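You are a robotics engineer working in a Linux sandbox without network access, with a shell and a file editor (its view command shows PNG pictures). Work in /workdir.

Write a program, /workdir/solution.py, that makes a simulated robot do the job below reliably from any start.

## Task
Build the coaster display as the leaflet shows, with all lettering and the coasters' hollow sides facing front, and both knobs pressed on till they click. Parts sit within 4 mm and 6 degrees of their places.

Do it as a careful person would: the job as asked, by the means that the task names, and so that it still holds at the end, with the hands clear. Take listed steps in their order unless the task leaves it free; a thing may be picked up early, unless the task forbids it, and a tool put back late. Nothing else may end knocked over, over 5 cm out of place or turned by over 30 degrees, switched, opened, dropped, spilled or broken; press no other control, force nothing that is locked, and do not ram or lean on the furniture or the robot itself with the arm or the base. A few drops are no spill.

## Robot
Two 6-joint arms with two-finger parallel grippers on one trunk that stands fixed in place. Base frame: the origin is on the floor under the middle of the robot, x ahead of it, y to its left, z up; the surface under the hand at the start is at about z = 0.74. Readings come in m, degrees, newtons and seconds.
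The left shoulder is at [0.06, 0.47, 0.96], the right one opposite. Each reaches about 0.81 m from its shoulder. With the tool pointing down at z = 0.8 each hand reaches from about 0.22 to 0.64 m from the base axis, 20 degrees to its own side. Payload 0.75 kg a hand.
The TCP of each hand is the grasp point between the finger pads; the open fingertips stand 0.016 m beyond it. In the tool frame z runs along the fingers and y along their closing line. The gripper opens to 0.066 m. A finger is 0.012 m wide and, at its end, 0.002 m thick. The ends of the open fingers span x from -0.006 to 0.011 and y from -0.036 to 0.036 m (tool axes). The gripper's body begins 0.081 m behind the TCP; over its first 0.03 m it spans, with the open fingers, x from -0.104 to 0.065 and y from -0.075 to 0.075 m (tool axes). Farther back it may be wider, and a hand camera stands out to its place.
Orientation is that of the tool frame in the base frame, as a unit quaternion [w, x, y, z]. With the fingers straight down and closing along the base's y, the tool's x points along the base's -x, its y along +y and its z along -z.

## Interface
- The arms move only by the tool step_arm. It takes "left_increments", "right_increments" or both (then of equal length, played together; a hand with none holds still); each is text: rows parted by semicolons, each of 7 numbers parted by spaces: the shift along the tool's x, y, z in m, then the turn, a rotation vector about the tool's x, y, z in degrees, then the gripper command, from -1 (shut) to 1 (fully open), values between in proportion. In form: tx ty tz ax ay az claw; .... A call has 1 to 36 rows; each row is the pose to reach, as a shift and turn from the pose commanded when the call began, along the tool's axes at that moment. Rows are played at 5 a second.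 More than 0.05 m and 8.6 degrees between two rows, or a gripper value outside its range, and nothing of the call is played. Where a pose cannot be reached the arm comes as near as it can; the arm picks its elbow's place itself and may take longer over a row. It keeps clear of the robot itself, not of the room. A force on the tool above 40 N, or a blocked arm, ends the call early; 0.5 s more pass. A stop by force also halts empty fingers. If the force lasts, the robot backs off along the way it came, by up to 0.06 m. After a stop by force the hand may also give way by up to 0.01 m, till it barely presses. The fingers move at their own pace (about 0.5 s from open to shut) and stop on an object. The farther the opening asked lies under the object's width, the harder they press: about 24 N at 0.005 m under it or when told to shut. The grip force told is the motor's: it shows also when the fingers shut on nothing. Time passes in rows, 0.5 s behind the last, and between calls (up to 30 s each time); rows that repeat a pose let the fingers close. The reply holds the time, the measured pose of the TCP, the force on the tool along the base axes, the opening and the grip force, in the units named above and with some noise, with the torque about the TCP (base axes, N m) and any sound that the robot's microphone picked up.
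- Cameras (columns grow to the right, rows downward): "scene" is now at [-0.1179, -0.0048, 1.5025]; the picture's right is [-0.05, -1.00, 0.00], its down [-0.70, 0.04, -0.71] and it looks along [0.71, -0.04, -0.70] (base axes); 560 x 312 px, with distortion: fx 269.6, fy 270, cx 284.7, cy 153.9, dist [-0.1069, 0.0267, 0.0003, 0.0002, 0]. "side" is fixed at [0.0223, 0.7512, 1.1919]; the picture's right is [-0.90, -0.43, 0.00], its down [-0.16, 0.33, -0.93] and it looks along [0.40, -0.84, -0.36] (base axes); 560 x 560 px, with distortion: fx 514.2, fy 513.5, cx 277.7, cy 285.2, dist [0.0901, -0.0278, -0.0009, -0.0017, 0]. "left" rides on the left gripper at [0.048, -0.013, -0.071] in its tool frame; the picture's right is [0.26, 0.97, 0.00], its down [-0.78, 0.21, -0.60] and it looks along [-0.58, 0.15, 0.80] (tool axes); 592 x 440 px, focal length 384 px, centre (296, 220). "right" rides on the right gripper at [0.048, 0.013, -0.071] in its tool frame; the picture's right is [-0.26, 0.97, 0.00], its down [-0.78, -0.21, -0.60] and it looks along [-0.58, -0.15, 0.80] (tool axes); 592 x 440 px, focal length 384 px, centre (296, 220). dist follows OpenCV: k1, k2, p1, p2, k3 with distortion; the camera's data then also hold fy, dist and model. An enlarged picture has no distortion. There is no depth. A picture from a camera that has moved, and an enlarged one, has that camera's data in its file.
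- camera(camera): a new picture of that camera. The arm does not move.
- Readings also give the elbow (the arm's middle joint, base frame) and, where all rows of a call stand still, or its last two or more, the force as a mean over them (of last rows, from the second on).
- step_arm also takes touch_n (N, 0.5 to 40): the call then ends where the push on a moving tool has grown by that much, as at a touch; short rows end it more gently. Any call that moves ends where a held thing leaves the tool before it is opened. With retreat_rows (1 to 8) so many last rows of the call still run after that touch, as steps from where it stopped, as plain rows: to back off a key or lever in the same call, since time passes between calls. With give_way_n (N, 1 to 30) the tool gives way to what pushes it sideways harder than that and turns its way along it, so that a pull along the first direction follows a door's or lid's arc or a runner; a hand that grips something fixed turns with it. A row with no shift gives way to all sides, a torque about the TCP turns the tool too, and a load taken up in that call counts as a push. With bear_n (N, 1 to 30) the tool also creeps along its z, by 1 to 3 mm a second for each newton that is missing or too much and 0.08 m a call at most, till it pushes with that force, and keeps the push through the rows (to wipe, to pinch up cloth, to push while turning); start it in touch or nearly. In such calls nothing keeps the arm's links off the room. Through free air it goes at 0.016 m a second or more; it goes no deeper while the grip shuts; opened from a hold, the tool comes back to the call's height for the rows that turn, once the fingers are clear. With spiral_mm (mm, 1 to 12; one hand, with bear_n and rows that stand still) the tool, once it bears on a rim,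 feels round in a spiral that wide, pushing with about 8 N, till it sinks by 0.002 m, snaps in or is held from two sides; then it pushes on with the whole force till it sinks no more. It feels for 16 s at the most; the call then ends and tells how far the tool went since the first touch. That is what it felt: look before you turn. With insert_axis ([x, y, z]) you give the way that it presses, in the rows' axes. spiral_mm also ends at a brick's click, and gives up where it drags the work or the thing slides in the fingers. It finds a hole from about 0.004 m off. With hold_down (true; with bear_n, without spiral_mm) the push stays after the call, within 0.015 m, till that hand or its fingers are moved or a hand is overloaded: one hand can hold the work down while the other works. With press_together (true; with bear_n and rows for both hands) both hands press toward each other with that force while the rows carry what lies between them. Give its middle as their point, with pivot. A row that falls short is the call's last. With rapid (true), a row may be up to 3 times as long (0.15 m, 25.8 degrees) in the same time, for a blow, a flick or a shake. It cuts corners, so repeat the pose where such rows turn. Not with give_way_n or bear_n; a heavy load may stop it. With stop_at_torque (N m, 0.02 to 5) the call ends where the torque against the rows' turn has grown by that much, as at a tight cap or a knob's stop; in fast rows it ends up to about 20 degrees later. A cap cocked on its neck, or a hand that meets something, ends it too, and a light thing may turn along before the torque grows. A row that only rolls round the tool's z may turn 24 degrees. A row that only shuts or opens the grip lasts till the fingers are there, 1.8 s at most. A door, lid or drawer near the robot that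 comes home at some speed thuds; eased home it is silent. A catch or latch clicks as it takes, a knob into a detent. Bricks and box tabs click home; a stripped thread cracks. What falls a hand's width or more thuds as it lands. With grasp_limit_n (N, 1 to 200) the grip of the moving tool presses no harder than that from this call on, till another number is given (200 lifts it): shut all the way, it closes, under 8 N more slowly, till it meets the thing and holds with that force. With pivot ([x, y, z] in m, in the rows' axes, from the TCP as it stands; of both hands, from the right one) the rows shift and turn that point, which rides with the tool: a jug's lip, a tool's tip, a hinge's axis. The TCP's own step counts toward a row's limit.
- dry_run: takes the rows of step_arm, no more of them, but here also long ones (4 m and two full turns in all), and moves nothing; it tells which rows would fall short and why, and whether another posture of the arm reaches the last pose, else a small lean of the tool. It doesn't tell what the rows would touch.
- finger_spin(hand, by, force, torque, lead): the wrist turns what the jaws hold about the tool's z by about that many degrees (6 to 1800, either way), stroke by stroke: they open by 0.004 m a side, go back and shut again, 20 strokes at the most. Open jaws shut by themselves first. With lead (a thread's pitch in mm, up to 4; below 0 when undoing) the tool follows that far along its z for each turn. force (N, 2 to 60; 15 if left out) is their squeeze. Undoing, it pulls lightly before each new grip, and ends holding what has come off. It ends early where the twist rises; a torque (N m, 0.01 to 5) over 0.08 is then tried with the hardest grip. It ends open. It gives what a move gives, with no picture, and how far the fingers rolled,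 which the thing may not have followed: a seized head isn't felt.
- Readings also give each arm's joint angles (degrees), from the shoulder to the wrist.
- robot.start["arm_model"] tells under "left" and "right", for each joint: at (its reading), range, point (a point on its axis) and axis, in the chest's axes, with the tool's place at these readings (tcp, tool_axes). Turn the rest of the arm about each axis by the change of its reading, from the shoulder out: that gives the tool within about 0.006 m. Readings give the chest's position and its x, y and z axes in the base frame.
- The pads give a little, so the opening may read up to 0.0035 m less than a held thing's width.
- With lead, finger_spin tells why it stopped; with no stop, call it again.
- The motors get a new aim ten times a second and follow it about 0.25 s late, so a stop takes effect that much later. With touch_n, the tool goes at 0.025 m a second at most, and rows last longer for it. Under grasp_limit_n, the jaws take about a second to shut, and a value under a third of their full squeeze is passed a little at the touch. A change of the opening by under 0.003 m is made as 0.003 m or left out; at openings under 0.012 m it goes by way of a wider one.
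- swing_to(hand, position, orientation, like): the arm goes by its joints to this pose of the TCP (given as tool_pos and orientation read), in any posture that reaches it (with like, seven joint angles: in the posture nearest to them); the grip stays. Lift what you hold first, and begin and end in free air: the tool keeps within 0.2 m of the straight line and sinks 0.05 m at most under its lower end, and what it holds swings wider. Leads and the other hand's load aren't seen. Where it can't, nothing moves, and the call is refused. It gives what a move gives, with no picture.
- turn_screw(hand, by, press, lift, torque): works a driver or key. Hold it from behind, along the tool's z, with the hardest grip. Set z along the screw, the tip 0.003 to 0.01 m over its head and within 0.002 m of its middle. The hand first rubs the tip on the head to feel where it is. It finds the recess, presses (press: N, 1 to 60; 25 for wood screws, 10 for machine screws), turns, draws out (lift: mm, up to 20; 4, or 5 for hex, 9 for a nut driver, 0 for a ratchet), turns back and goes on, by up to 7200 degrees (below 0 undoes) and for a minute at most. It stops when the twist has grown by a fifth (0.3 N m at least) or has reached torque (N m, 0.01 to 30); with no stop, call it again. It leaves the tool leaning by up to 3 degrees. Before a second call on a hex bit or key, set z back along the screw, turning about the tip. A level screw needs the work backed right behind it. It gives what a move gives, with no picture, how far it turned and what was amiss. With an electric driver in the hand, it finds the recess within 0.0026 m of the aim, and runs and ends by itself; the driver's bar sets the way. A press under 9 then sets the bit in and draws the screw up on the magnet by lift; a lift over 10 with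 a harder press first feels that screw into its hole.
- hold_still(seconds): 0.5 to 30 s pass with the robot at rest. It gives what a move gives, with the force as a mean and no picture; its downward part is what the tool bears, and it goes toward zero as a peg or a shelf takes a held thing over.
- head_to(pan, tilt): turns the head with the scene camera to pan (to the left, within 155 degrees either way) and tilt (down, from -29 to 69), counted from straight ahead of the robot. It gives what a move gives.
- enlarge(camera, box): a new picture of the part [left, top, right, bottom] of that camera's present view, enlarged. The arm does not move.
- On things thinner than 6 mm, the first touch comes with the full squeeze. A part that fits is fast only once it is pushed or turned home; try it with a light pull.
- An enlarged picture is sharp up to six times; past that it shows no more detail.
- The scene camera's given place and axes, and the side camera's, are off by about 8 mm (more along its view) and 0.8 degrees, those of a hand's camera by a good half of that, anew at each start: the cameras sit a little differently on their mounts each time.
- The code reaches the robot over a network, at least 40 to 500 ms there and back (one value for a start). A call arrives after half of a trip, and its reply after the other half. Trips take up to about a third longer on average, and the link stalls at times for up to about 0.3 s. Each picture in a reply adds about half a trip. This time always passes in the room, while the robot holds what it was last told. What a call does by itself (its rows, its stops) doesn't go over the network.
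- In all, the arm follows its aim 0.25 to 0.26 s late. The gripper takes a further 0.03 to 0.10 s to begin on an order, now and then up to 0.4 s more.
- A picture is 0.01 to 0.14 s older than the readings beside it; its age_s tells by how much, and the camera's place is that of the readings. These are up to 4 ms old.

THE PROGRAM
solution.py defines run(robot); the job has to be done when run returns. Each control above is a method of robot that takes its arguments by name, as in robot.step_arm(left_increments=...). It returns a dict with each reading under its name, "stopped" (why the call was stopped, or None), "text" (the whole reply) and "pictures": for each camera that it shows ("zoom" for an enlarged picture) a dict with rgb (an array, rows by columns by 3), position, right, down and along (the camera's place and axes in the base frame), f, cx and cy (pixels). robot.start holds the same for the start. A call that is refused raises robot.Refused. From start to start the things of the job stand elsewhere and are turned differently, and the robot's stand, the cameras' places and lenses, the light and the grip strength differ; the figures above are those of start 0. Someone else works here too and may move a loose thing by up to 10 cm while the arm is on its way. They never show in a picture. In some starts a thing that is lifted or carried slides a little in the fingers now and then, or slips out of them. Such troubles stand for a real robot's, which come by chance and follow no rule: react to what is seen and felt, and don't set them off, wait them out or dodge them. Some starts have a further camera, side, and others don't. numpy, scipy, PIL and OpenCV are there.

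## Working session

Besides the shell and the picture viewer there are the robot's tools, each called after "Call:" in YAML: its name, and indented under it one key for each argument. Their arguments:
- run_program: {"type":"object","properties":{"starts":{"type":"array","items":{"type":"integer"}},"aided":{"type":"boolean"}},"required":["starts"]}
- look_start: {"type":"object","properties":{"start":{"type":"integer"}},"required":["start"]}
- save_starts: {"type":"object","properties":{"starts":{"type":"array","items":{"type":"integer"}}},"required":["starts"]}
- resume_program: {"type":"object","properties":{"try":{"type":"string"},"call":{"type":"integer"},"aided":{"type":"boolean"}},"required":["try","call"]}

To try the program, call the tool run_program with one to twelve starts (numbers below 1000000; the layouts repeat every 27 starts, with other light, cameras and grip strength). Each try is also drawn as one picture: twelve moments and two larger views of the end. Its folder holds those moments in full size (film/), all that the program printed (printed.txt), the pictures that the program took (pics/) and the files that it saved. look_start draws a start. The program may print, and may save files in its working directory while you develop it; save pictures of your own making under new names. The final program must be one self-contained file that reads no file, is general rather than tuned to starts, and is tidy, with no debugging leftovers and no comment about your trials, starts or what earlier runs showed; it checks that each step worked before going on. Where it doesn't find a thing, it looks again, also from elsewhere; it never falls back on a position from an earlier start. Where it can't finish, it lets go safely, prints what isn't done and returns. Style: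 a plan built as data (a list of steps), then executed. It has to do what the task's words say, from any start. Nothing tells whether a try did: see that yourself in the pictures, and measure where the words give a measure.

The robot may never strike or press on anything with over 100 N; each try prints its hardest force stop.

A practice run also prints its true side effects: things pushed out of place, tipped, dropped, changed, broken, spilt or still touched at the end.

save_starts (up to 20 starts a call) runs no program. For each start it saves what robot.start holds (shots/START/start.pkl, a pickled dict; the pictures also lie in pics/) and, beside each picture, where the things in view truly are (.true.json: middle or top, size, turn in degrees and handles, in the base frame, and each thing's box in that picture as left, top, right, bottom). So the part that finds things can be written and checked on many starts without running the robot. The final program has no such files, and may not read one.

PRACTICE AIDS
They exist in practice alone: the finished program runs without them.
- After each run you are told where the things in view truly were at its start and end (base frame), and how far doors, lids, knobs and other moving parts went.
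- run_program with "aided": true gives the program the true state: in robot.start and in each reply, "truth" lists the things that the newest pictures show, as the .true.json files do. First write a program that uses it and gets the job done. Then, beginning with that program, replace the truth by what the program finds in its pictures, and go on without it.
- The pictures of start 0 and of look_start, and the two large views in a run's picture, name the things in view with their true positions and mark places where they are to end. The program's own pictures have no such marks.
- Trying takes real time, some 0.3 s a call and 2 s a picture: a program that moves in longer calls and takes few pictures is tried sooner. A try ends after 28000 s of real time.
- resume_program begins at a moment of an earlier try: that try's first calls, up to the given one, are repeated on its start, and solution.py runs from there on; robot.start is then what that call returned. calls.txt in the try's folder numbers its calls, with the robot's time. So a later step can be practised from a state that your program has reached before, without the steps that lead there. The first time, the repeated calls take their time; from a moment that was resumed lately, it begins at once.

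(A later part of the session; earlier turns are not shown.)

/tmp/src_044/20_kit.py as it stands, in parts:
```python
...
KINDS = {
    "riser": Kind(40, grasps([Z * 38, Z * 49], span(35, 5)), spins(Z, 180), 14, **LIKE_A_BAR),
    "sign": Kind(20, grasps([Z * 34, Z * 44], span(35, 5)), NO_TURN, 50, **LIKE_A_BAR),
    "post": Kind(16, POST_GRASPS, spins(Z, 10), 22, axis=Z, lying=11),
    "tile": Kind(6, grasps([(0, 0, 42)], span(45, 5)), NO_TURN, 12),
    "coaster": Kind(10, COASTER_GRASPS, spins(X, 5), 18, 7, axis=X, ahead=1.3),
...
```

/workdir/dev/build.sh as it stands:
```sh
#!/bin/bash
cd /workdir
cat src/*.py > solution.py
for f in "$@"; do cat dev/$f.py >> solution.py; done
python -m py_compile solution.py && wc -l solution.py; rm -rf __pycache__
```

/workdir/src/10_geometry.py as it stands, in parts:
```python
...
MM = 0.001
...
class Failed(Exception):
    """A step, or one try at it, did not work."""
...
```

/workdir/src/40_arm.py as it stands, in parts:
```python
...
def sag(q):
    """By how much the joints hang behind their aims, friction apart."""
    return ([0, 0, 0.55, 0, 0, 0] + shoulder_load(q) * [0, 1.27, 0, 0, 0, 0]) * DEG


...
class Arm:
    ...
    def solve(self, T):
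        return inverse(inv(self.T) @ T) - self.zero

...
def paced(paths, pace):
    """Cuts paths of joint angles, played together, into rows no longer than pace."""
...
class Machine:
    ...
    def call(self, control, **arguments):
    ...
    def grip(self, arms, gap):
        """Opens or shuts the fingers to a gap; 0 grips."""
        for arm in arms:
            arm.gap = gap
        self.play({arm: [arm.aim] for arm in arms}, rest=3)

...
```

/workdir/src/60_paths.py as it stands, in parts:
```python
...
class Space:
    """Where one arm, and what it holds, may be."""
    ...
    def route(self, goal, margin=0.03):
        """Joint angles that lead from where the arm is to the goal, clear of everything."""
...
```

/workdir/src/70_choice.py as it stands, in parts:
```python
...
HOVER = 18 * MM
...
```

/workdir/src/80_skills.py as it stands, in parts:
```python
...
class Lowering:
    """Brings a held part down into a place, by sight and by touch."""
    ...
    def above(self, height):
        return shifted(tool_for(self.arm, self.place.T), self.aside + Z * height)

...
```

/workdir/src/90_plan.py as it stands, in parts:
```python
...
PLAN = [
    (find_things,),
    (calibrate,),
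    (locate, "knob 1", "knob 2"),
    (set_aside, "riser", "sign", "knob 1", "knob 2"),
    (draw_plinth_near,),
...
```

Call:
run_program:
  starts: [37,57,87]
  aided: true

```text
start 37: the program ran to its end; ended at 1850 s after 1059 calls; force stops 0; side effects: none; picture: runs/051_start37/film.png
truly, at the start (base frame, m): terrazzo display plinth middle [0.577, -0.033, 0.777], turned -90.0 degrees; slotted oak riser middle [0.452, -0.033, 0.771], turned -90.0 degrees; purple display coaster middle [0.464, -0.353, 0.8], turned -90.0 degrees; blue display coaster middle [0.626, -0.338, 0.8], turned -90.0 degrees; green display coaster middle [0.356, -0.353, 0.8], turned -90.0 degrees; yellow display coaster middle [0.518, -0.337, 0.8], turned -90.0 degrees; orange display coaster middle [0.41, -0.337, 0.8], turned -90.0 degrees; red display coaster middle [0.572, -0.353, 0.8], turned -90.0 degrees; sign post middle [0.608, 0.306, 0.852], turned -90.0 degrees; sign post middle [0.608, 0.236, 0.852], turned -90.0 degrees; header sign middle [0.369, -0.009, 0.769], turned -81.0 degrees; black price tile middle [0.428, 0.272, 0.774], turned -90.0 degrees; white price tile middle [0.368, 0.272, 0.774], turned -90.0 degrees; post knob middle [0.531, 0.351, 0.762], turned 21.0 degrees; post knob middle [0.515, 0.249, 0.762], turned 14.0 degrees; coaster display work board middle [0.492, -0.033, 0.753], turned -90.0 degrees
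truly, at the end (base frame, m): terrazzo display plinth middle [0.4, -0.003, 0.777], turned -89.0 degrees; slotted oak riser middle [0.437, -0.002, 0.813], turned -89.0 degrees; purple display coaster middle [0.435, 0.106, 0.868], turned -89.0 degrees; blue display coaster middle [0.437, -0.005, 0.868], turned -89.0 degrees; green display coaster middle [0.439, -0.11, 0.868], turned -89.0 degrees; yellow display coaster middle [0.386, 0.105, 0.823], turned -89.0 degrees; orange display coaster middle [0.388, -0.006, 0.823], turned -89.0 degrees; red display coaster middle [0.39, -0.109, 0.823], turned -89.0 degrees; sign post middle [0.433, 0.178, 0.871], turned -105.0 degrees; sign post middle [0.44, -0.182, 0.871], turned -148.0 degrees; header sign middle [0.437, -0.003, 0.943], turned -89.0 degrees; black price tile middle [0.351, 0.049, 0.8], turned -89.0 degrees; white price tile middle [0.353, -0.057, 0.8], turned -89.0 degrees; post knob middle [0.433, 0.178, 0.977], turned -130.0 degrees; post knob middle [0.44, -0.182, 0.977], turned 106.0 degrees
Trouble: alarm riser. 273 | Trouble: alarm post 1. 336 | Trouble: alarm white tile. 443 | Trouble: alarm black tile. 504 | Trouble: alarm green coaster. 656 | Trouble: alarm orange coaster. 761 | Trouble: alarm sign. 874 | Trouble: alarm knob 2. 1029 | BUILT

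start 57: the program ran to its end; ended at 1489 s after 1032 calls; force stops 0; side effects: none; picture: runs/051_start57/film.png
truly, at the start (base frame, m): terrazzo display plinth middle [0.546, 0.003, 0.777], turned -89.0 degrees; slotted oak riser middle [0.421, 0.001, 0.771], turned -89.0 degrees; purple display coaster middle [0.44, -0.319, 0.8], turned -89.0 degrees; blue display coaster middle [0.602, -0.3, 0.8], turned -89.0 degrees; green display coaster middle [0.332, -0.321, 0.8], turned -89.0 degrees; yellow display coaster middle [0.494, -0.302, 0.8], turned -89.0 degrees; orange display coaster middle [0.386, -0.304, 0.8], turned -89.0 degrees; red display coaster middle [0.548, -0.317, 0.8], turned -89.0 degrees; sign post middle [0.569, 0.344, 0.852], turned -89.0 degrees; sign post middle [0.571, 0.274, 0.852], turned -89.0 degrees; header sign middle [0.341, -0.001, 0.769], turned -89.0 degrees; black price tile middle [0.39, 0.305, 0.774], turned -89.0 degrees; white price tile middle [0.33, 0.304, 0.774], turned -89.0 degrees; post knob middle [0.481, 0.317, 0.762], turned 106.0 degrees; post knob middle [0.481, 0.272, 0.762], turned -89.0 degrees; coaster display work board middle [0.461, 0.002, 0.753], turned -89.0 degrees
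truly, at the end (base frame, m): terrazzo display plinth middle [0.37, 0.018, 0.777], turned -91.0 degrees; slotted oak riser middle [0.407, 0.017, 0.813], turned -92.0 degrees; purple display coaster middle [0.41, 0.124, 0.868], turned -91.0 degrees; blue display coaster middle [0.407, 0.016, 0.868], turned -92.0 degrees; green display coaster middle [0.405, -0.086, 0.868], turned -92.0 degrees; yellow display coaster middle [0.361, 0.125, 0.823], turned -92.0 degrees; orange display coaster middle [0.359, 0.015, 0.823], turned -91.0 degrees; red display coaster middle [0.356, -0.089, 0.823], turned -91.0 degrees; sign post middle [0.411, 0.197, 0.871], turned 119.0 degrees; sign post middle [0.404, -0.163, 0.871], turned 166.0 degrees; header sign middle [0.408, 0.017, 0.943], turned -91.0 degrees; black price tile middle [0.324, 0.071, 0.8], turned -91.0 degrees; white price tile middle [0.321, -0.035, 0.8], turned -91.0 degrees; post knob middle [0.411, 0.197, 0.977], turned 0.0 degrees; post knob middle [0.404, -0.163, 0.977], turned -47.0 degrees
Trouble: alarm riser. 275 | Trouble: alarm post 1. 338 | Trouble: alarm white tile. 440 | Trouble: alarm black tile. 502 | Trouble: alarm green coaster. 650 | Trouble: alarm orange coaster. 753 | Trouble: alarm sign. 872 | Trouble: alarm knob 2. 990 | BUILT

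start 87: the program ran to its end; ended at 1486 s after 1050 calls; force stops 0; side effects: none; picture: runs/051_start87/film.png
truly, at the start (base frame, m): terrazzo display plinth middle [0.538, 0.086, 0.777], turned -91.0 degrees; slotted oak riser middle [0.414, 0.088, 0.771], turned -91.0 degrees; purple display coaster middle [0.42, -0.232, 0.8], turned -91.0 degrees; blue display coaster middle [0.582, -0.219, 0.8], turned -91.0 degrees; green display coaster middle [0.312, -0.23, 0.8], turned -91.0 degrees; yellow display coaster middle [0.474, -0.217, 0.8], turned -91.0 degrees; orange display coaster middle [0.366, -0.215, 0.8], turned -91.0 degrees; red display coaster middle [0.528, -0.234, 0.8], turned -91.0 degrees; sign post middle [0.575, 0.425, 0.852], turned -91.0 degrees; sign post middle [0.574, 0.355, 0.852], turned -91.0 degrees; header sign middle [0.347, 0.134, 0.769], turned 92.0 degrees; black price tile middle [0.395, 0.393, 0.774], turned -91.0 degrees; white price tile middle [0.335, 0.395, 0.774], turned -91.0 degrees; post knob middle [0.485, 0.427, 0.762], turned -91.0 degrees; post knob middle [0.498, 0.317, 0.762], turned 67.0 degrees; coaster display work board middle [0.454, 0.087, 0.753], turned -91.0 degrees
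truly, at the end (base frame, m): terrazzo display plinth middle [0.361, 0.059, 0.777], turned -93.0 degrees; slotted oak riser middle [0.398, 0.057, 0.813], turned 87.0 degrees; purple display coaster middle [0.403, 0.16, 0.868], turned -93.0 degrees; blue display coaster middle [0.399, 0.059, 0.868], turned -93.0 degrees; green display coaster middle [0.393, -0.047, 0.868], turned -93.0 degrees; yellow display coaster middle [0.354, 0.163, 0.823], turned -92.0 degrees; orange display coaster middle [0.35, 0.061, 0.823], turned -93.0 degrees; red display coaster middle [0.344, -0.044, 0.823], turned -93.0 degrees; sign post middle [0.407, 0.237, 0.871], turned -165.0 degrees; sign post middle [0.39, -0.123, 0.871], turned -160.0 degrees; header sign middle [0.398, 0.057, 0.943], turned -93.0 degrees; black price tile middle [0.316, 0.113, 0.8], turned -93.0 degrees; white price tile middle [0.311, 0.008, 0.8], turned -93.0 degrees; post knob middle [0.407, 0.237, 0.977], turned 147.0 degrees; post knob middle [0.389, -0.123, 0.977], turned 112.0 degrees
Trouble: alarm riser. 273 | Trouble: alarm post 1. 334 | Trouble: alarm white tile. 440 | Trouble: alarm black tile. 503 | Trouble: alarm green coaster. 652 | Trouble: alarm orange coaster. 800 | Trouble: alarm sign. 913 | Trouble: alarm knob 2. 1019 | BUILT
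```

```bash
cd /workdir; for d in runs/051_*; do echo $d; grep -E "Trouble|> hunt|> take" $d/log.txt | cut -c1-45 | sed 's/ t=.*//; s/ > //; s/Trouble: //' | tr '\n' ';'; echo; done
```

```text
runs/051_start37
take riser right 1.1;take sign left 2.1;take riser right 0.1;alarm riser. 273;take post 1 left 2.1;alarm post 1. 336;take post 2 left 0.2;take white tile left 0.1;alarm white tile. 443;take black tile left 0.0;alarm black tile. 504;take purple coaster right 0.2;take blue coaster right 0.3;take green coaster right 0.0;alarm green coaster. 656;take yellow coaster right 0.2;take orange coaster right 0.1;alarm orange coaster. 761;take red coaster right 0.1;take sign left 1.3;alarm sign. 874;take knob 1 left 4.5;take knob 1 right 2.1;take knob 2 left 0.8;alarm knob 2. 1029;hunt knob 2;
runs/051_start57
take riser left 1.1;take sign right 1.3;take riser left 0.0;alarm riser. 275;take post 1 left 0.7;alarm post 1. 338;take post 2 left 0.2;take white tile left 0.0;alarm white tile. 440;take black tile left 0.0;alarm black tile. 502;take purple coaster right 0.2;take blue coaster right 0.1;take green coaster right 0.0;alarm green coaster. 650;take yellow coaster right 0.3;take orange coaster right 0.3;alarm orange coaster. 753;take red coaster right 0.3;take sign right 0.3;alarm sign. 872;take knob 1 left 4.5;take knob 2 left 0.8;alarm knob 2. 990;hunt knob 2;
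runs/051_start87
take riser left 1.1;take sign left 1.1;take riser left 0.0;alarm riser. 273;take post 1 left 0.4;alarm post 1. 334;take post 2 left 0.2;take white tile left 0.0;alarm white tile. 440;take black tile left 0.0;alarm black tile. 503;take purple coaster right 0.3;take blue coaster right 0.3;take green coaster right 0.0;alarm green coaster. 652;take yellow coaster right 1.5;take yellow coaster left 0.3;take orange coaster right 0.2;alarm orange coaster. 800;take red coaster right 0.2;take sign left 0.1;alarm sign. 913;take knob 1 left 2.1;take knob 2 left 0.8;alarm knob 2. 1019;hunt knob 2;
```

```bash
cd /workdir; cp -r src /tmp/src_051; dev/build.sh debug t3 t4
```

```text
2525 solution.py
```

Call:
run_program:
  starts: [98,91,105,117,106,104]
  aided: true

```text
start 98: the program ran to its end; ended at 1728 s after 1111 calls; force stops 0; side effects: none; picture: runs/052_start98/film.png
truly, at the start (base frame, m): terrazzo display plinth middle [0.544, -0.055, 0.777], turned -89.0 degrees; slotted oak riser middle [0.419, -0.057, 0.771], turned -89.0 degrees; purple display coaster middle [0.437, -0.377, 0.8], turned -89.0 degrees; blue display coaster middle [0.598, -0.358, 0.8], turned -89.0 degrees; green display coaster middle [0.329, -0.378, 0.8], turned -89.0 degrees; yellow display coaster middle [0.49, -0.36, 0.8], turned -89.0 degrees; orange display coaster middle [0.382, -0.362, 0.8], turned -89.0 degrees; red display coaster middle [0.545, -0.375, 0.8], turned -89.0 degrees; sign post middle [0.569, 0.285, 0.852], turned -89.0 degrees; sign post middle [0.57, 0.215, 0.852], turned -89.0 degrees; header sign middle [0.339, -0.058, 0.769], turned -89.0 degrees; black price tile middle [0.389, 0.248, 0.774], turned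 -89.0 degrees; white price tile middle [0.329, 0.247, 0.774], turned -89.0 degrees; post knob middle [0.478, 0.263, 0.762], turned -138.0 degrees; post knob middle [0.48, 0.214, 0.762], turned -89.0 degrees; coaster display work board middle [0.459, -0.056, 0.753], turned -89.0 degrees
truly, at the end (base frame, m): terrazzo display plinth middle [0.374, -0.026, 0.777], turned -88.0 degrees; slotted oak riser middle [0.412, -0.024, 0.813], turned -88.0 degrees; purple display coaster middle [0.408, 0.084, 0.868], turned -88.0 degrees; blue display coaster middle [0.412, -0.026, 0.868], turned -88.0 degrees; green display coaster middle [0.416, -0.128, 0.868], turned -88.0 degrees; yellow display coaster middle [0.359, 0.077, 0.823], turned -88.0 degrees; orange display coaster middle [0.363, -0.024, 0.823], turned -88.0 degrees; red display coaster middle [0.367, -0.13, 0.823], turned -88.0 degrees; sign post middle [0.404, 0.155, 0.871], turned -141.0 degrees; sign post middle [0.419, -0.204, 0.871], turned -62.0 degrees; header sign middle [0.411, -0.025, 0.943], turned -88.0 degrees; black price tile middle [0.325, 0.025, 0.8], turned -88.0 degrees; white price tile middle [0.329, -0.081, 0.8], turned -88.0 degrees; post knob middle [0.404, 0.155, 0.977], turned 118.0 degrees; post knob middle [0.419, -0.204, 0.977], turned 47.0 degrees
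Trouble: TEST drop of sign 7/52. 134 | Trouble: TEST drop of post 1 7/26. 343 | Trouble: TEST drop of white tile 4/31. 499 | Trouble: TEST drop of black tile 2/38. 590 | BUILT

start 91: the program ran to its end; ended at 393 s after 193 calls; force stops 0; side effects: none; picture: runs/052_start91/film.png
truly, at the start (base frame, m): terrazzo display plinth middle [0.577, -0.033, 0.777], turned -90.0 degrees; slotted oak riser middle [0.452, -0.033, 0.771], turned -90.0 degrees; purple display coaster middle [0.464, -0.353, 0.8], turned -90.0 degrees; blue display coaster middle [0.626, -0.338, 0.8], turned -90.0 degrees; green display coaster middle [0.356, -0.353, 0.8], turned -90.0 degrees; yellow display coaster middle [0.518, -0.337, 0.8], turned -90.0 degrees; orange display coaster middle [0.41, -0.337, 0.8], turned -90.0 degrees; red display coaster middle [0.572, -0.353, 0.8], turned -90.0 degrees; sign post middle [0.608, 0.306, 0.852], turned -90.0 degrees; sign post middle [0.608, 0.236, 0.852], turned -90.0 degrees; header sign middle [0.369, -0.009, 0.769], turned -81.0 degrees; black price tile middle [0.428, 0.272, 0.774], turned -90.0 degrees; white price tile middle [0.368, 0.272, 0.774], turned -90.0 degrees; post knob middle [0.531, 0.351, 0.762], turned 21.0 degrees; post knob middle [0.515, 0.249, 0.762], turned 14.0 degrees; coaster display work board middle [0.492, -0.033, 0.753], turned -90.0 degrees
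truly, at the end (base frame, m): terrazzo display plinth middle [0.577, -0.033, 0.777], turned -90.0 degrees; slotted oak riser middle [0.501, -0.479, 0.763], turned 0.0 degrees; purple display coaster middle [0.464, -0.353, 0.8], turned -90.0 degrees; blue display coaster middle [0.626, -0.338, 0.8], turned -90.0 degrees; green display coaster middle [0.356, -0.353, 0.8], turned -90.0 degrees; yellow display coaster middle [0.518, -0.337, 0.8], turned -90.0 degrees; orange display coaster middle [0.41, -0.337, 0.8], turned -90.0 degrees; red display coaster middle [0.572, -0.353, 0.8], turned -90.0 degrees; sign post middle [0.608, 0.306, 0.852], turned -90.0 degrees; sign post middle [0.608, 0.236, 0.852], turned -90.0 degrees; header sign middle [0.487, 0.094, 0.759], turned -89.0 degrees; black price tile middle [0.428, 0.272, 0.774], turned -90.0 degrees; white price tile middle [0.368, 0.272, 0.774], turned -90.0 degrees; post knob middle [0.531, 0.351, 0.762], turned 21.0 degrees; post knob middle [0.521, 0.249, 0.762], turned 17.0 degrees
Trouble: TEST drop of sign 7/40. 135 | Trouble: no hand can move the sign. 164 | Trouble: no hand can move the sign. 179 | Trouble: GAVE UP ['sign'] 193 | UNDONE set_aside ('sign',)

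start 105: the program ran to its end; ended at 712 s after 459 calls; force stops 0; side effects: none; picture: runs/052_start105/film.png
truly, at the start (base frame, m): terrazzo display plinth middle [0.59, -0.04, 0.777], turned -90.0 degrees; slotted oak riser middle [0.465, -0.039, 0.771], turned -90.0 degrees; purple display coaster middle [0.475, -0.359, 0.8], turned -90.0 degrees; blue display coaster middle [0.638, -0.345, 0.8], turned -90.0 degrees; green display coaster middle [0.367, -0.358, 0.8], turned -90.0 degrees; yellow display coaster middle [0.53, -0.344, 0.8], turned -90.0 degrees; orange display coaster middle [0.422, -0.343, 0.8], turned -90.0 degrees; red display coaster middle [0.583, -0.36, 0.8], turned -90.0 degrees; sign post middle [0.623, 0.3, 0.852], turned -90.0 degrees; sign post middle [0.622, 0.23, 0.852], turned -90.0 degrees; header sign middle [0.379, -0.02, 0.769], turned 85.0 degrees; black price tile middle [0.442, 0.266, 0.774], turned -90.0 degrees; white price tile middle [0.382, 0.267, 0.774], turned -90.0 degrees; post knob middle [0.526, 0.35, 0.762], turned -42.0 degrees; post knob middle [0.518, 0.196, 0.762], turned -46.0 degrees; coaster display work board middle [0.505, -0.039, 0.753], turned -90.0 degrees
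truly, at the end (base frame, m): terrazzo display plinth middle [0.415, -0.006, 0.777], turned -91.0 degrees; slotted oak riser middle [0.452, -0.006, 0.813], turned -91.0 degrees; purple display coaster middle [0.475, -0.359, 0.8], turned -90.0 degrees; blue display coaster middle [0.637, -0.344, 0.8], turned -90.0 degrees; green display coaster middle [0.367, -0.358, 0.8], turned -90.0 degrees; yellow display coaster middle [0.529, -0.343, 0.8], turned -90.0 degrees; orange display coaster middle [0.421, -0.342, 0.8], turned -90.0 degrees; red display coaster middle [0.582, -0.36, 0.8], turned -90.0 degrees; sign post middle [0.622, 0.3, 0.852], turned -90.0 degrees; sign post middle [0.741, 0.256, 0.751], turned -35.0 degrees; header sign middle [0.521, 0.465, 0.76], turned 180.0 degrees; black price tile middle [0.441, 0.267, 0.774], turned -90.0 degrees; white price tile middle [0.381, 0.267, 0.774], turned -90.0 degrees; post knob middle [0.525, 0.351, 0.762], turned -42.0 degrees; post knob middle [0.506, 0.291, 0.762], turned -16.0 degrees
Trouble: TEST drop of riser 4/34. 94 | Trouble: TEST drop of post 1 2/61. 386 | Trouble: the post 1 is not where it was. 419 | Trouble: the post 1 is not where it was. 441 | Trouble: GAVE UP ['post 1'] 459 | UNDONE mount ('post 1',)

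start 117: the program ran to its end; ended at 2029 s after 1327 calls; force stops 0; side effects: none; picture: runs/052_start117/film.png
truly, at the start (base frame, m): terrazzo display plinth middle [0.496, -0.055, 0.777], turned -91.0 degrees; slotted oak riser middle [0.366, -0.035, 0.771], turned 82.0 degrees; purple display coaster middle [0.379, -0.373, 0.8], turned -91.0 degrees; blue display coaster middle [0.541, -0.359, 0.8], turned -91.0 degrees; green display coaster middle [0.271, -0.371, 0.8], turned -91.0 degrees; yellow display coaster middle [0.433, -0.358, 0.8], turned -91.0 degrees; orange display coaster middle [0.325, -0.356, 0.8], turned -91.0 degrees; red display coaster middle [0.487, -0.374, 0.8], turned -91.0 degrees; sign post middle [0.532, 0.285, 0.852], turned -91.0 degrees; sign post middle [0.531, 0.215, 0.852], turned -91.0 degrees; header sign middle [0.291, -0.051, 0.769], turned -91.0 degrees; black price tile middle [0.352, 0.253, 0.774], turned -91.0 degrees; white price tile middle [0.292, 0.254, 0.774], turned -91.0 degrees; post knob middle [0.442, 0.286, 0.762], turned -91.0 degrees; post knob middle [0.441, 0.216, 0.762], turned -91.0 degrees; coaster display work board middle [0.411, -0.053, 0.753], turned -91.0 degrees
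truly, at the end (base frame, m): terrazzo display plinth middle [0.366, -0.029, 0.777], turned -84.0 degrees; slotted oak riser middle [0.402, -0.024, 0.813], turned 97.0 degrees; purple display coaster middle [0.39, 0.084, 0.868], turned -84.0 degrees; blue display coaster middle [0.402, -0.027, 0.868], turned -83.0 degrees; green display coaster middle [0.415, -0.132, 0.868], turned -83.0 degrees; yellow display coaster middle [0.342, 0.078, 0.823], turned -84.0 degrees; orange display coaster middle [0.353, -0.028, 0.823], turned -83.0 degrees; red display coaster middle [0.365, -0.134, 0.823], turned -84.0 degrees; sign post middle [0.382, 0.154, 0.871], turned 158.0 degrees; sign post middle [0.423, -0.203, 0.871], turned 65.0 degrees; header sign middle [0.403, -0.025, 0.943], turned -84.0 degrees; black price tile middle [0.43, 0.316, 0.752], turned -152.0 degrees; white price tile middle [0.324, -0.087, 0.8], turned -83.0 degrees; post knob middle [0.382, 0.154, 0.977], turned -7.0 degrees; post knob middle [0.423, -0.203, 0.977], turned 67.0 degrees
Trouble: TEST drop of sign 4/41. 134 | Trouble: TEST drop of post 1 1/52. 343 | Trouble: no hand can move the post 1. 419 | Trouble: TEST drop of white tile 4/24. 562 | Trouble: TEST drop of black tile 7/39. 653 | Trouble: the left hand does not get to the black tile. 778 | Trouble: no hand can move the black tile. 797 | Trouble: GAVE UP ['black tile'] 811 | Trouble: the left hand does not get to the knob 2. 1220 | Trouble: the black tile is not in its place. 1286 | Trouble: the black tile is not in its place. 1301 | Trouble: the black tile is not in its place. 1316 | Trouble: GAVE UP [] 1327 | UNDONE mount ('black tile',)

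start 106: the program ran to its end; ended at 1975 s after 1186 calls; force stops 0; side effects: none; picture: runs/052_start106/film.png
truly, at the start (base frame, m): terrazzo display plinth middle [0.497, 0.002, 0.777], turned -90.0 degrees; slotted oak riser middle [0.39, 0.045, 0.771], turned 87.0 degrees; purple display coaster middle [0.386, -0.319, 0.8], turned -90.0 degrees; blue display coaster middle [0.548, -0.302, 0.8], turned -90.0 degrees; green display coaster middle [0.278, -0.319, 0.8], turned -90.0 degrees; yellow display coaster middle [0.44, -0.303, 0.8], turned -90.0 degrees; orange display coaster middle [0.332, -0.303, 0.8], turned -90.0 degrees; red display coaster middle [0.494, -0.319, 0.8], turned -90.0 degrees; sign post middle [0.526, 0.342, 0.852], turned -90.0 degrees; sign post middle [0.526, 0.272, 0.852], turned -90.0 degrees; header sign middle [0.314, 0.011, 0.769], turned -89.0 degrees; black price tile middle [0.346, 0.306, 0.774], turned -90.0 degrees; white price tile middle [0.286, 0.306, 0.774], turned -90.0 degrees; post knob middle [0.437, 0.391, 0.762], turned 31.0 degrees; post knob middle [0.436, 0.271, 0.762], turned -90.0 degrees; coaster display work board middle [0.412, 0.001, 0.753], turned -90.0 degrees
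truly, at the end (base frame, m): terrazzo display plinth middle [0.369, 0.003, 0.777], turned -87.0 degrees; slotted oak riser middle [0.406, 0.005, 0.813], turned 93.0 degrees; purple display coaster middle [0.401, 0.114, 0.868], turned -87.0 degrees; blue display coaster middle [0.406, 0.006, 0.868], turned -88.0 degrees; green display coaster middle [0.411, -0.098, 0.868], turned -88.0 degrees; yellow display coaster middle [0.353, 0.106, 0.823], turned -87.0 degrees; orange display coaster middle [0.357, 0.005, 0.823], turned -88.0 degrees; red display coaster middle [0.362, -0.102, 0.823], turned -87.0 degrees; sign post middle [0.398, 0.185, 0.871], turned 146.0 degrees; sign post middle [0.414, -0.175, 0.871], turned -157.0 degrees; header sign middle [0.406, 0.005, 0.943], turned -87.0 degrees; black price tile middle [0.319, 0.054, 0.8], turned -87.0 degrees; white price tile middle [0.323, -0.052, 0.8], turned -87.0 degrees; post knob middle [0.398, 0.185, 0.977], turned 93.0 degrees; post knob middle [0.414, -0.175, 0.977], turned 78.0 degrees
Trouble: TEST drop of sign 2/34. 136 | Trouble: TEST drop of post 2 3/47. 386 | Trouble: TEST drop of white tile 2/25. 496 | Trouble: TEST drop of black tile 6/38. 586 | BUILT

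start 104: the program ran to its end; ended at 1757 s after 1185 calls; force stops 0; side effects: none; picture: runs/052_start104/film.png
truly, at the start (base frame, m): terrazzo display plinth middle [0.491, -0.026, 0.777], turned -90.0 degrees; slotted oak riser middle [0.366, -0.025, 0.771], turned -90.0 degrees; purple display coaster middle [0.377, -0.345, 0.8], turned -90.0 degrees; blue display coaster middle [0.539, -0.33, 0.8], turned -90.0 degrees; green display coaster middle [0.269, -0.344, 0.8], turned -90.0 degrees; yellow display coaster middle [0.431, -0.329, 0.8], turned -90.0 degrees; orange display coaster middle [0.323, -0.328, 0.8], turned -90.0 degrees; red display coaster middle [0.485, -0.346, 0.8], turned -90.0 degrees; sign post middle [0.524, 0.314, 0.852], turned -90.0 degrees; sign post middle [0.524, 0.244, 0.852], turned -90.0 degrees; header sign middle [0.285, -0.011, 0.769], turned 80.0 degrees; black price tile middle [0.344, 0.28, 0.774], turned -90.0 degrees; white price tile middle [0.284, 0.281, 0.774], turned -90.0 degrees; post knob middle [0.427, 0.297, 0.762], turned 93.0 degrees; post knob middle [0.414, 0.237, 0.762], turned 17.0 degrees; coaster display work board middle [0.406, -0.025, 0.753], turned -90.0 degrees
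truly, at the end (base frame, m): terrazzo display plinth middle [0.365, -0.005, 0.777], turned -84.0 degrees; slotted oak riser middle [0.402, 0.0, 0.813], turned -84.0 degrees; purple display coaster middle [0.39, 0.103, 0.868], turned -84.0 degrees; blue display coaster middle [0.401, 0.001, 0.868], turned -84.0 degrees; green display coaster middle [0.414, -0.103, 0.868], turned -84.0 degrees; yellow display coaster middle [0.341, 0.102, 0.823], turned -84.0 degrees; orange display coaster middle [0.352, -0.004, 0.823], turned -84.0 degrees; red display coaster middle [0.365, -0.109, 0.823], turned -84.0 degrees; sign post middle [0.382, 0.178, 0.871], turned -5.0 degrees; sign post middle [0.422, -0.18, 0.871], turned -140.0 degrees; header sign middle [0.402, -0.001, 0.943], turned -84.0 degrees; black price tile middle [0.312, 0.042, 0.8], turned -84.0 degrees; white price tile middle [0.259, 0.333, 0.76], turned -167.0 degrees; post knob middle [0.382, 0.178, 0.977], turned 10.0 degrees; post knob middle [0.422, -0.179, 0.977], turned 129.0 degrees
Trouble: TEST drop of sign 1/36. 134 | Trouble: TEST drop of post 2 1/51. 388 | Trouble: TEST drop of white tile 7/24. 480 | Trouble: no hand can move the white tile. 510 | Trouble: no hand can move the white tile. 525 | Trouble: GAVE UP ['white tile'] 539 | Trouble: TEST drop of black tile 1/41. 557 | Trouble: the white tile is not in its place. 1144 | Trouble: the white tile is not in its place. 1159 | Trouble: the white tile is not in its place. 1174 | Trouble: GAVE UP [] 1185 | UNDONE mount ('white tile',)
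```

```bash
cd /workdir; for f in runs/*/log.txt; do grep -q TEST $f && continue; awk -v f=$(basename $(dirname $f)) '/^ > (take|put|let_go|hand_over|slide)/{last=$2" "$3" "$4" "$5; n[$2]++} /left the tool|slipped out/{printf "%s [%s] take#%d %s\n", f, last, n["take"], $7" "$8" "$9; s=1} END{if(s) {}}' $f | while read l; do echo "$l => $(grep -E '^(BUILT|UNDONE|CRASH)' $f | cut -c1-30)"; done; done | cut -c1-130; ls runs/*/log.txt | wc -l; grep -l "left the tool\|slipped" runs/0{36,37,45}*/printed.txt
```

```text
020_start0 [] take#0 of the fingers => 
020_start0 [] take#0 of the fingers => 
020_start1 [] take#0 of the fingers => 
020_start1 [] take#0 of the fingers => 
020_start3 [] take#0 of the fingers => 
020_start3 [] take#0 of the fingers => 
026_start74 [] take#0 in row 11 => UNDONE set_aside ('sign', 'kno
027_start56 [] take#0 in row 7 => UNDONE mount ('sign',)
027_start67 [] take#0 in row 13 => BUILT
033_start176 [slide_plinth [-169.35 5.96 0.05]] take#2 in row 3 => BUILT
044_start333 [put riser on t=189] take#1 in row 4 => BUILT
048_start44 [put riser on plinth] take#3 in row 3 => BUILT
048_start53 [put riser on t=177] take#1 in row 7 => BUILT
050_start68 [put sign on plinth] take#14 in row 7 => BUILT
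110
runs/036_start1004/printed.txt
runs/045_start2042/printed.txt
```

```bash
cd /workdir; sed -n '/^class Kind/,$p' src/20_kit.py
```

```text
class Kind:
    """How parts of one kind are handled; lengths in millimetres."""
    width: float            # between the fingers
    grasps: np.ndarray
    turns: np.ndarray       # the turns that leave the part looking the same
    sink: float             # how far it goes down from first touch to its seat
    slack: float = 9        # between each open finger and the part
    axis: np.ndarray = 0.0  # about which it is round
    ahead: float = 0.0      # how far in front of its place it goes in best
    lying: float = 0.0      # by how much less deep it is gripped when it lies
    shallow: float = 0.0    # the cost of each millimetre by which a grasp is higher than the first
    wobble: tuple = (1, 4)  # degrees by which it may turn against the pads, and along them

    @property
    def holds(self):
        return self.turns[None] @ self.grasps[:, None]

    @property
    def gap(self):
        return (self.width + 2 * self.slack) * MM


# A coaster is held by its rim on one side and by its back on the other, so it leans in the pads.
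COASTER_GRASPS = at(z=41) @ pose(turn=-Y * 4 * DEG) @ grasps([(0, 0, 0)], [0])
POST_GRASPS = np.vstack([grasps([(0, 0, 140)], range(30, 101, 10)),
                         grasps([(0, 0, 100), (0, 0, 120)], range(60, 101, 10))])
LIKE_A_BAR = {"slack": 5, "shallow": 0.1, "wobble": (0.3, 4)}
KINDS = {
    "riser": Kind(40, grasps([Z * 38, Z * 49], span(35, 5)), spins(Z, 180), 14, **LIKE_A_BAR),
    "sign": Kind(20, grasps([Z * 34, Z * 44], span(35, 5)), NO_TURN, 50, **LIKE_A_BAR),
    "post": Kind(16, POST_GRASPS, spins(Z, 10), 22, axis=Z, lying=11),
    "tile": Kind(6, grasps([(0, 0, 42)], span(45, 5)), NO_TURN, 12),
    "coaster": Kind(10, COASTER_GRASPS, spins(X, 5), 18, 7, axis=X, ahead=1.3),
    "knob": Kind(25, grasps([(0, 0, 14)], range(0, 51, 10)) @ at(z=-8), spins(Z, 15), 10,
                 axis=Z, wobble=(0.3, 1.2)),
}
# The face of a part that tells it from the others: its normal, the points that its lettering
# or its holes make lighter and darker (mm), and the least ratio of their brightness.
SLOT_SPAN = np.add.outer([-106, 0, 106], span(34, 1)).ravel()
PRICE, MARGIN = (grid([-3], span(18, 1), rows) for rows in ((24, 26, 28, 30), (16, 17, 37, 38)))
MARKED_FACES = {
    "sign": (-X, grid([-10], span(100, 1), range(14, 27, 2)),
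             grid([-10], span(100, 1), (4, 5, 35, 36)), 1.45),
    "riser": (Z, grid((-15, -13, 13, 15), SLOT_SPAN, [45]),
              grid(span(4, 2), SLOT_SPAN, [45]), 1.25),
    "black tile": (-X, PRICE, MARGIN, 1.3),
    "white tile": (-X, MARGIN, PRICE, 1.08),
    "knob": (-Z, ring(6.5, 0), ring(1.5, 0), 1.3),
}
# The plinth is held by a pin, or by the wall between a coaster slot and its front.
HANDLES = [
    Kind(8, at(z=9) @ grasps([(0, 0, 0)], range(0, 61, 10)) @ at(z=-12),
         np.vstack([at(38, y) @ spins(Z, 10) for y in (53, -53)]), 0),
    Kind(48, grasps([(-41, y, 8) for y in (120, -120)], span(45, 5)), NO_TURN, 0, 3),
]


def shared_grasp(bar, roll=0.0):
    """How a bar is held beside its middle, with room for a second hand; roll picks the face."""
    frame = pose(bar.shape.middle, Y * roll)
    holds = [grasps([(0, 24 * side, 13)], np.array([-15, -25, -35]) * side) for side in (1, -1)]
    width = np.ptp(carry(inv(frame), bar.shape.points)[:, 0]) / MM
    return Kind(width, frame @ np.vstack(holds), NO_TURN, 0, 7)


def fallen_grasp(part):
    """How a part that has fallen over is picked up, so that the other hand can take it over."""
    roll = np.round(np.arctan2(part.T[2, 0], part.T[2, 2]) / (90 * DEG)) * 90 * DEG
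    if part.kind in BARS:
        return shared_grasp(part, roll)
    if part.kind == "tile" and abs(part.T[2, 0]) < 0.85:
        faces = grasps([(0, 0, 0)], range(0, 360, 15)) @ at(z=-21)
        return Kind(6, at(z=21) @ faces, NO_TURN, 0, 7)
    if part.kind == "tile":
        edges = at(z=-3, yaw=90) @ grasps([(0, 0, 0)], span(30, 10)) @ at(z=-17)
        return Kind(50, pose(Z * 16 * MM, Y * roll) @ edges, NO_TURN, 0, 7)
    if part.kind == "post":
        shaft = grasps(np.outer((100, 70, 40, 15), Z), range(40, 141, 10)) @ at(z=-11)
        return replace(KINDS["post"], grasps=shaft, slack=7)
    raise Failed(f"the {part.name} has fallen over and cannot be gripped")
```

```bash
cd /workdir; cat > dev/t9.py <<'EOF'


# bar drops only, short plan
def inject9(robot):
    rng = np.random.default_rng(int(abs(robot.start['left_tool_pos'][1]) * 1e4 + robot.start['pictures']['scene']['f'] * 100)); old_put = put
    todo = {('riser', False), ('sign', False), ('riser', True)}
    def my_put(bench, arm, place):
        part = arm.held; key = part.name, place.sink > 0
        if key not in todo or arm.kind is not KINDS[part.kind]: return old_put(bench, arm, place)
        todo.remove(key)
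        goal = arm.solve(Lowering(bench, arm, place, 0 * X).above(place.sink + HOVER + 12 * MM))
        way = paced([[arm.q, *Space(bench, arm).route(goal)]], 0.024)[0]
        k = int(min(len(way) - 4, rng.integers(1, 15))); rows = way[:k + 3] - sag(way[:k + 3])
        rows = np.vstack([np.linspace(arm.aim, rows[0], 3)[1:], rows, rows[-1]])
        text = arm.rows(rows).split('; ')
        text = [t if i < k + 2 else t.rsplit(' ', 1)[0] + ' %.3f' % (2 * (arm.kind.width + 12) / 66 - 1) for i, t in enumerate(text)]
        bench.machine.call('step_arm', **{arm.side + '_increments': '; '.join(text)})
        bench.machine.grip([arm], 0)
        raise Failed('TEST %s %d' % (part.name, k))
    globals()['put'] = my_put
del PLAN[6:]
_run = run
def run(robot):
    inject9(robot); _run(robot)
EOF
dev/build.sh debug t3 t9
```

```text
2507 solution.py
```

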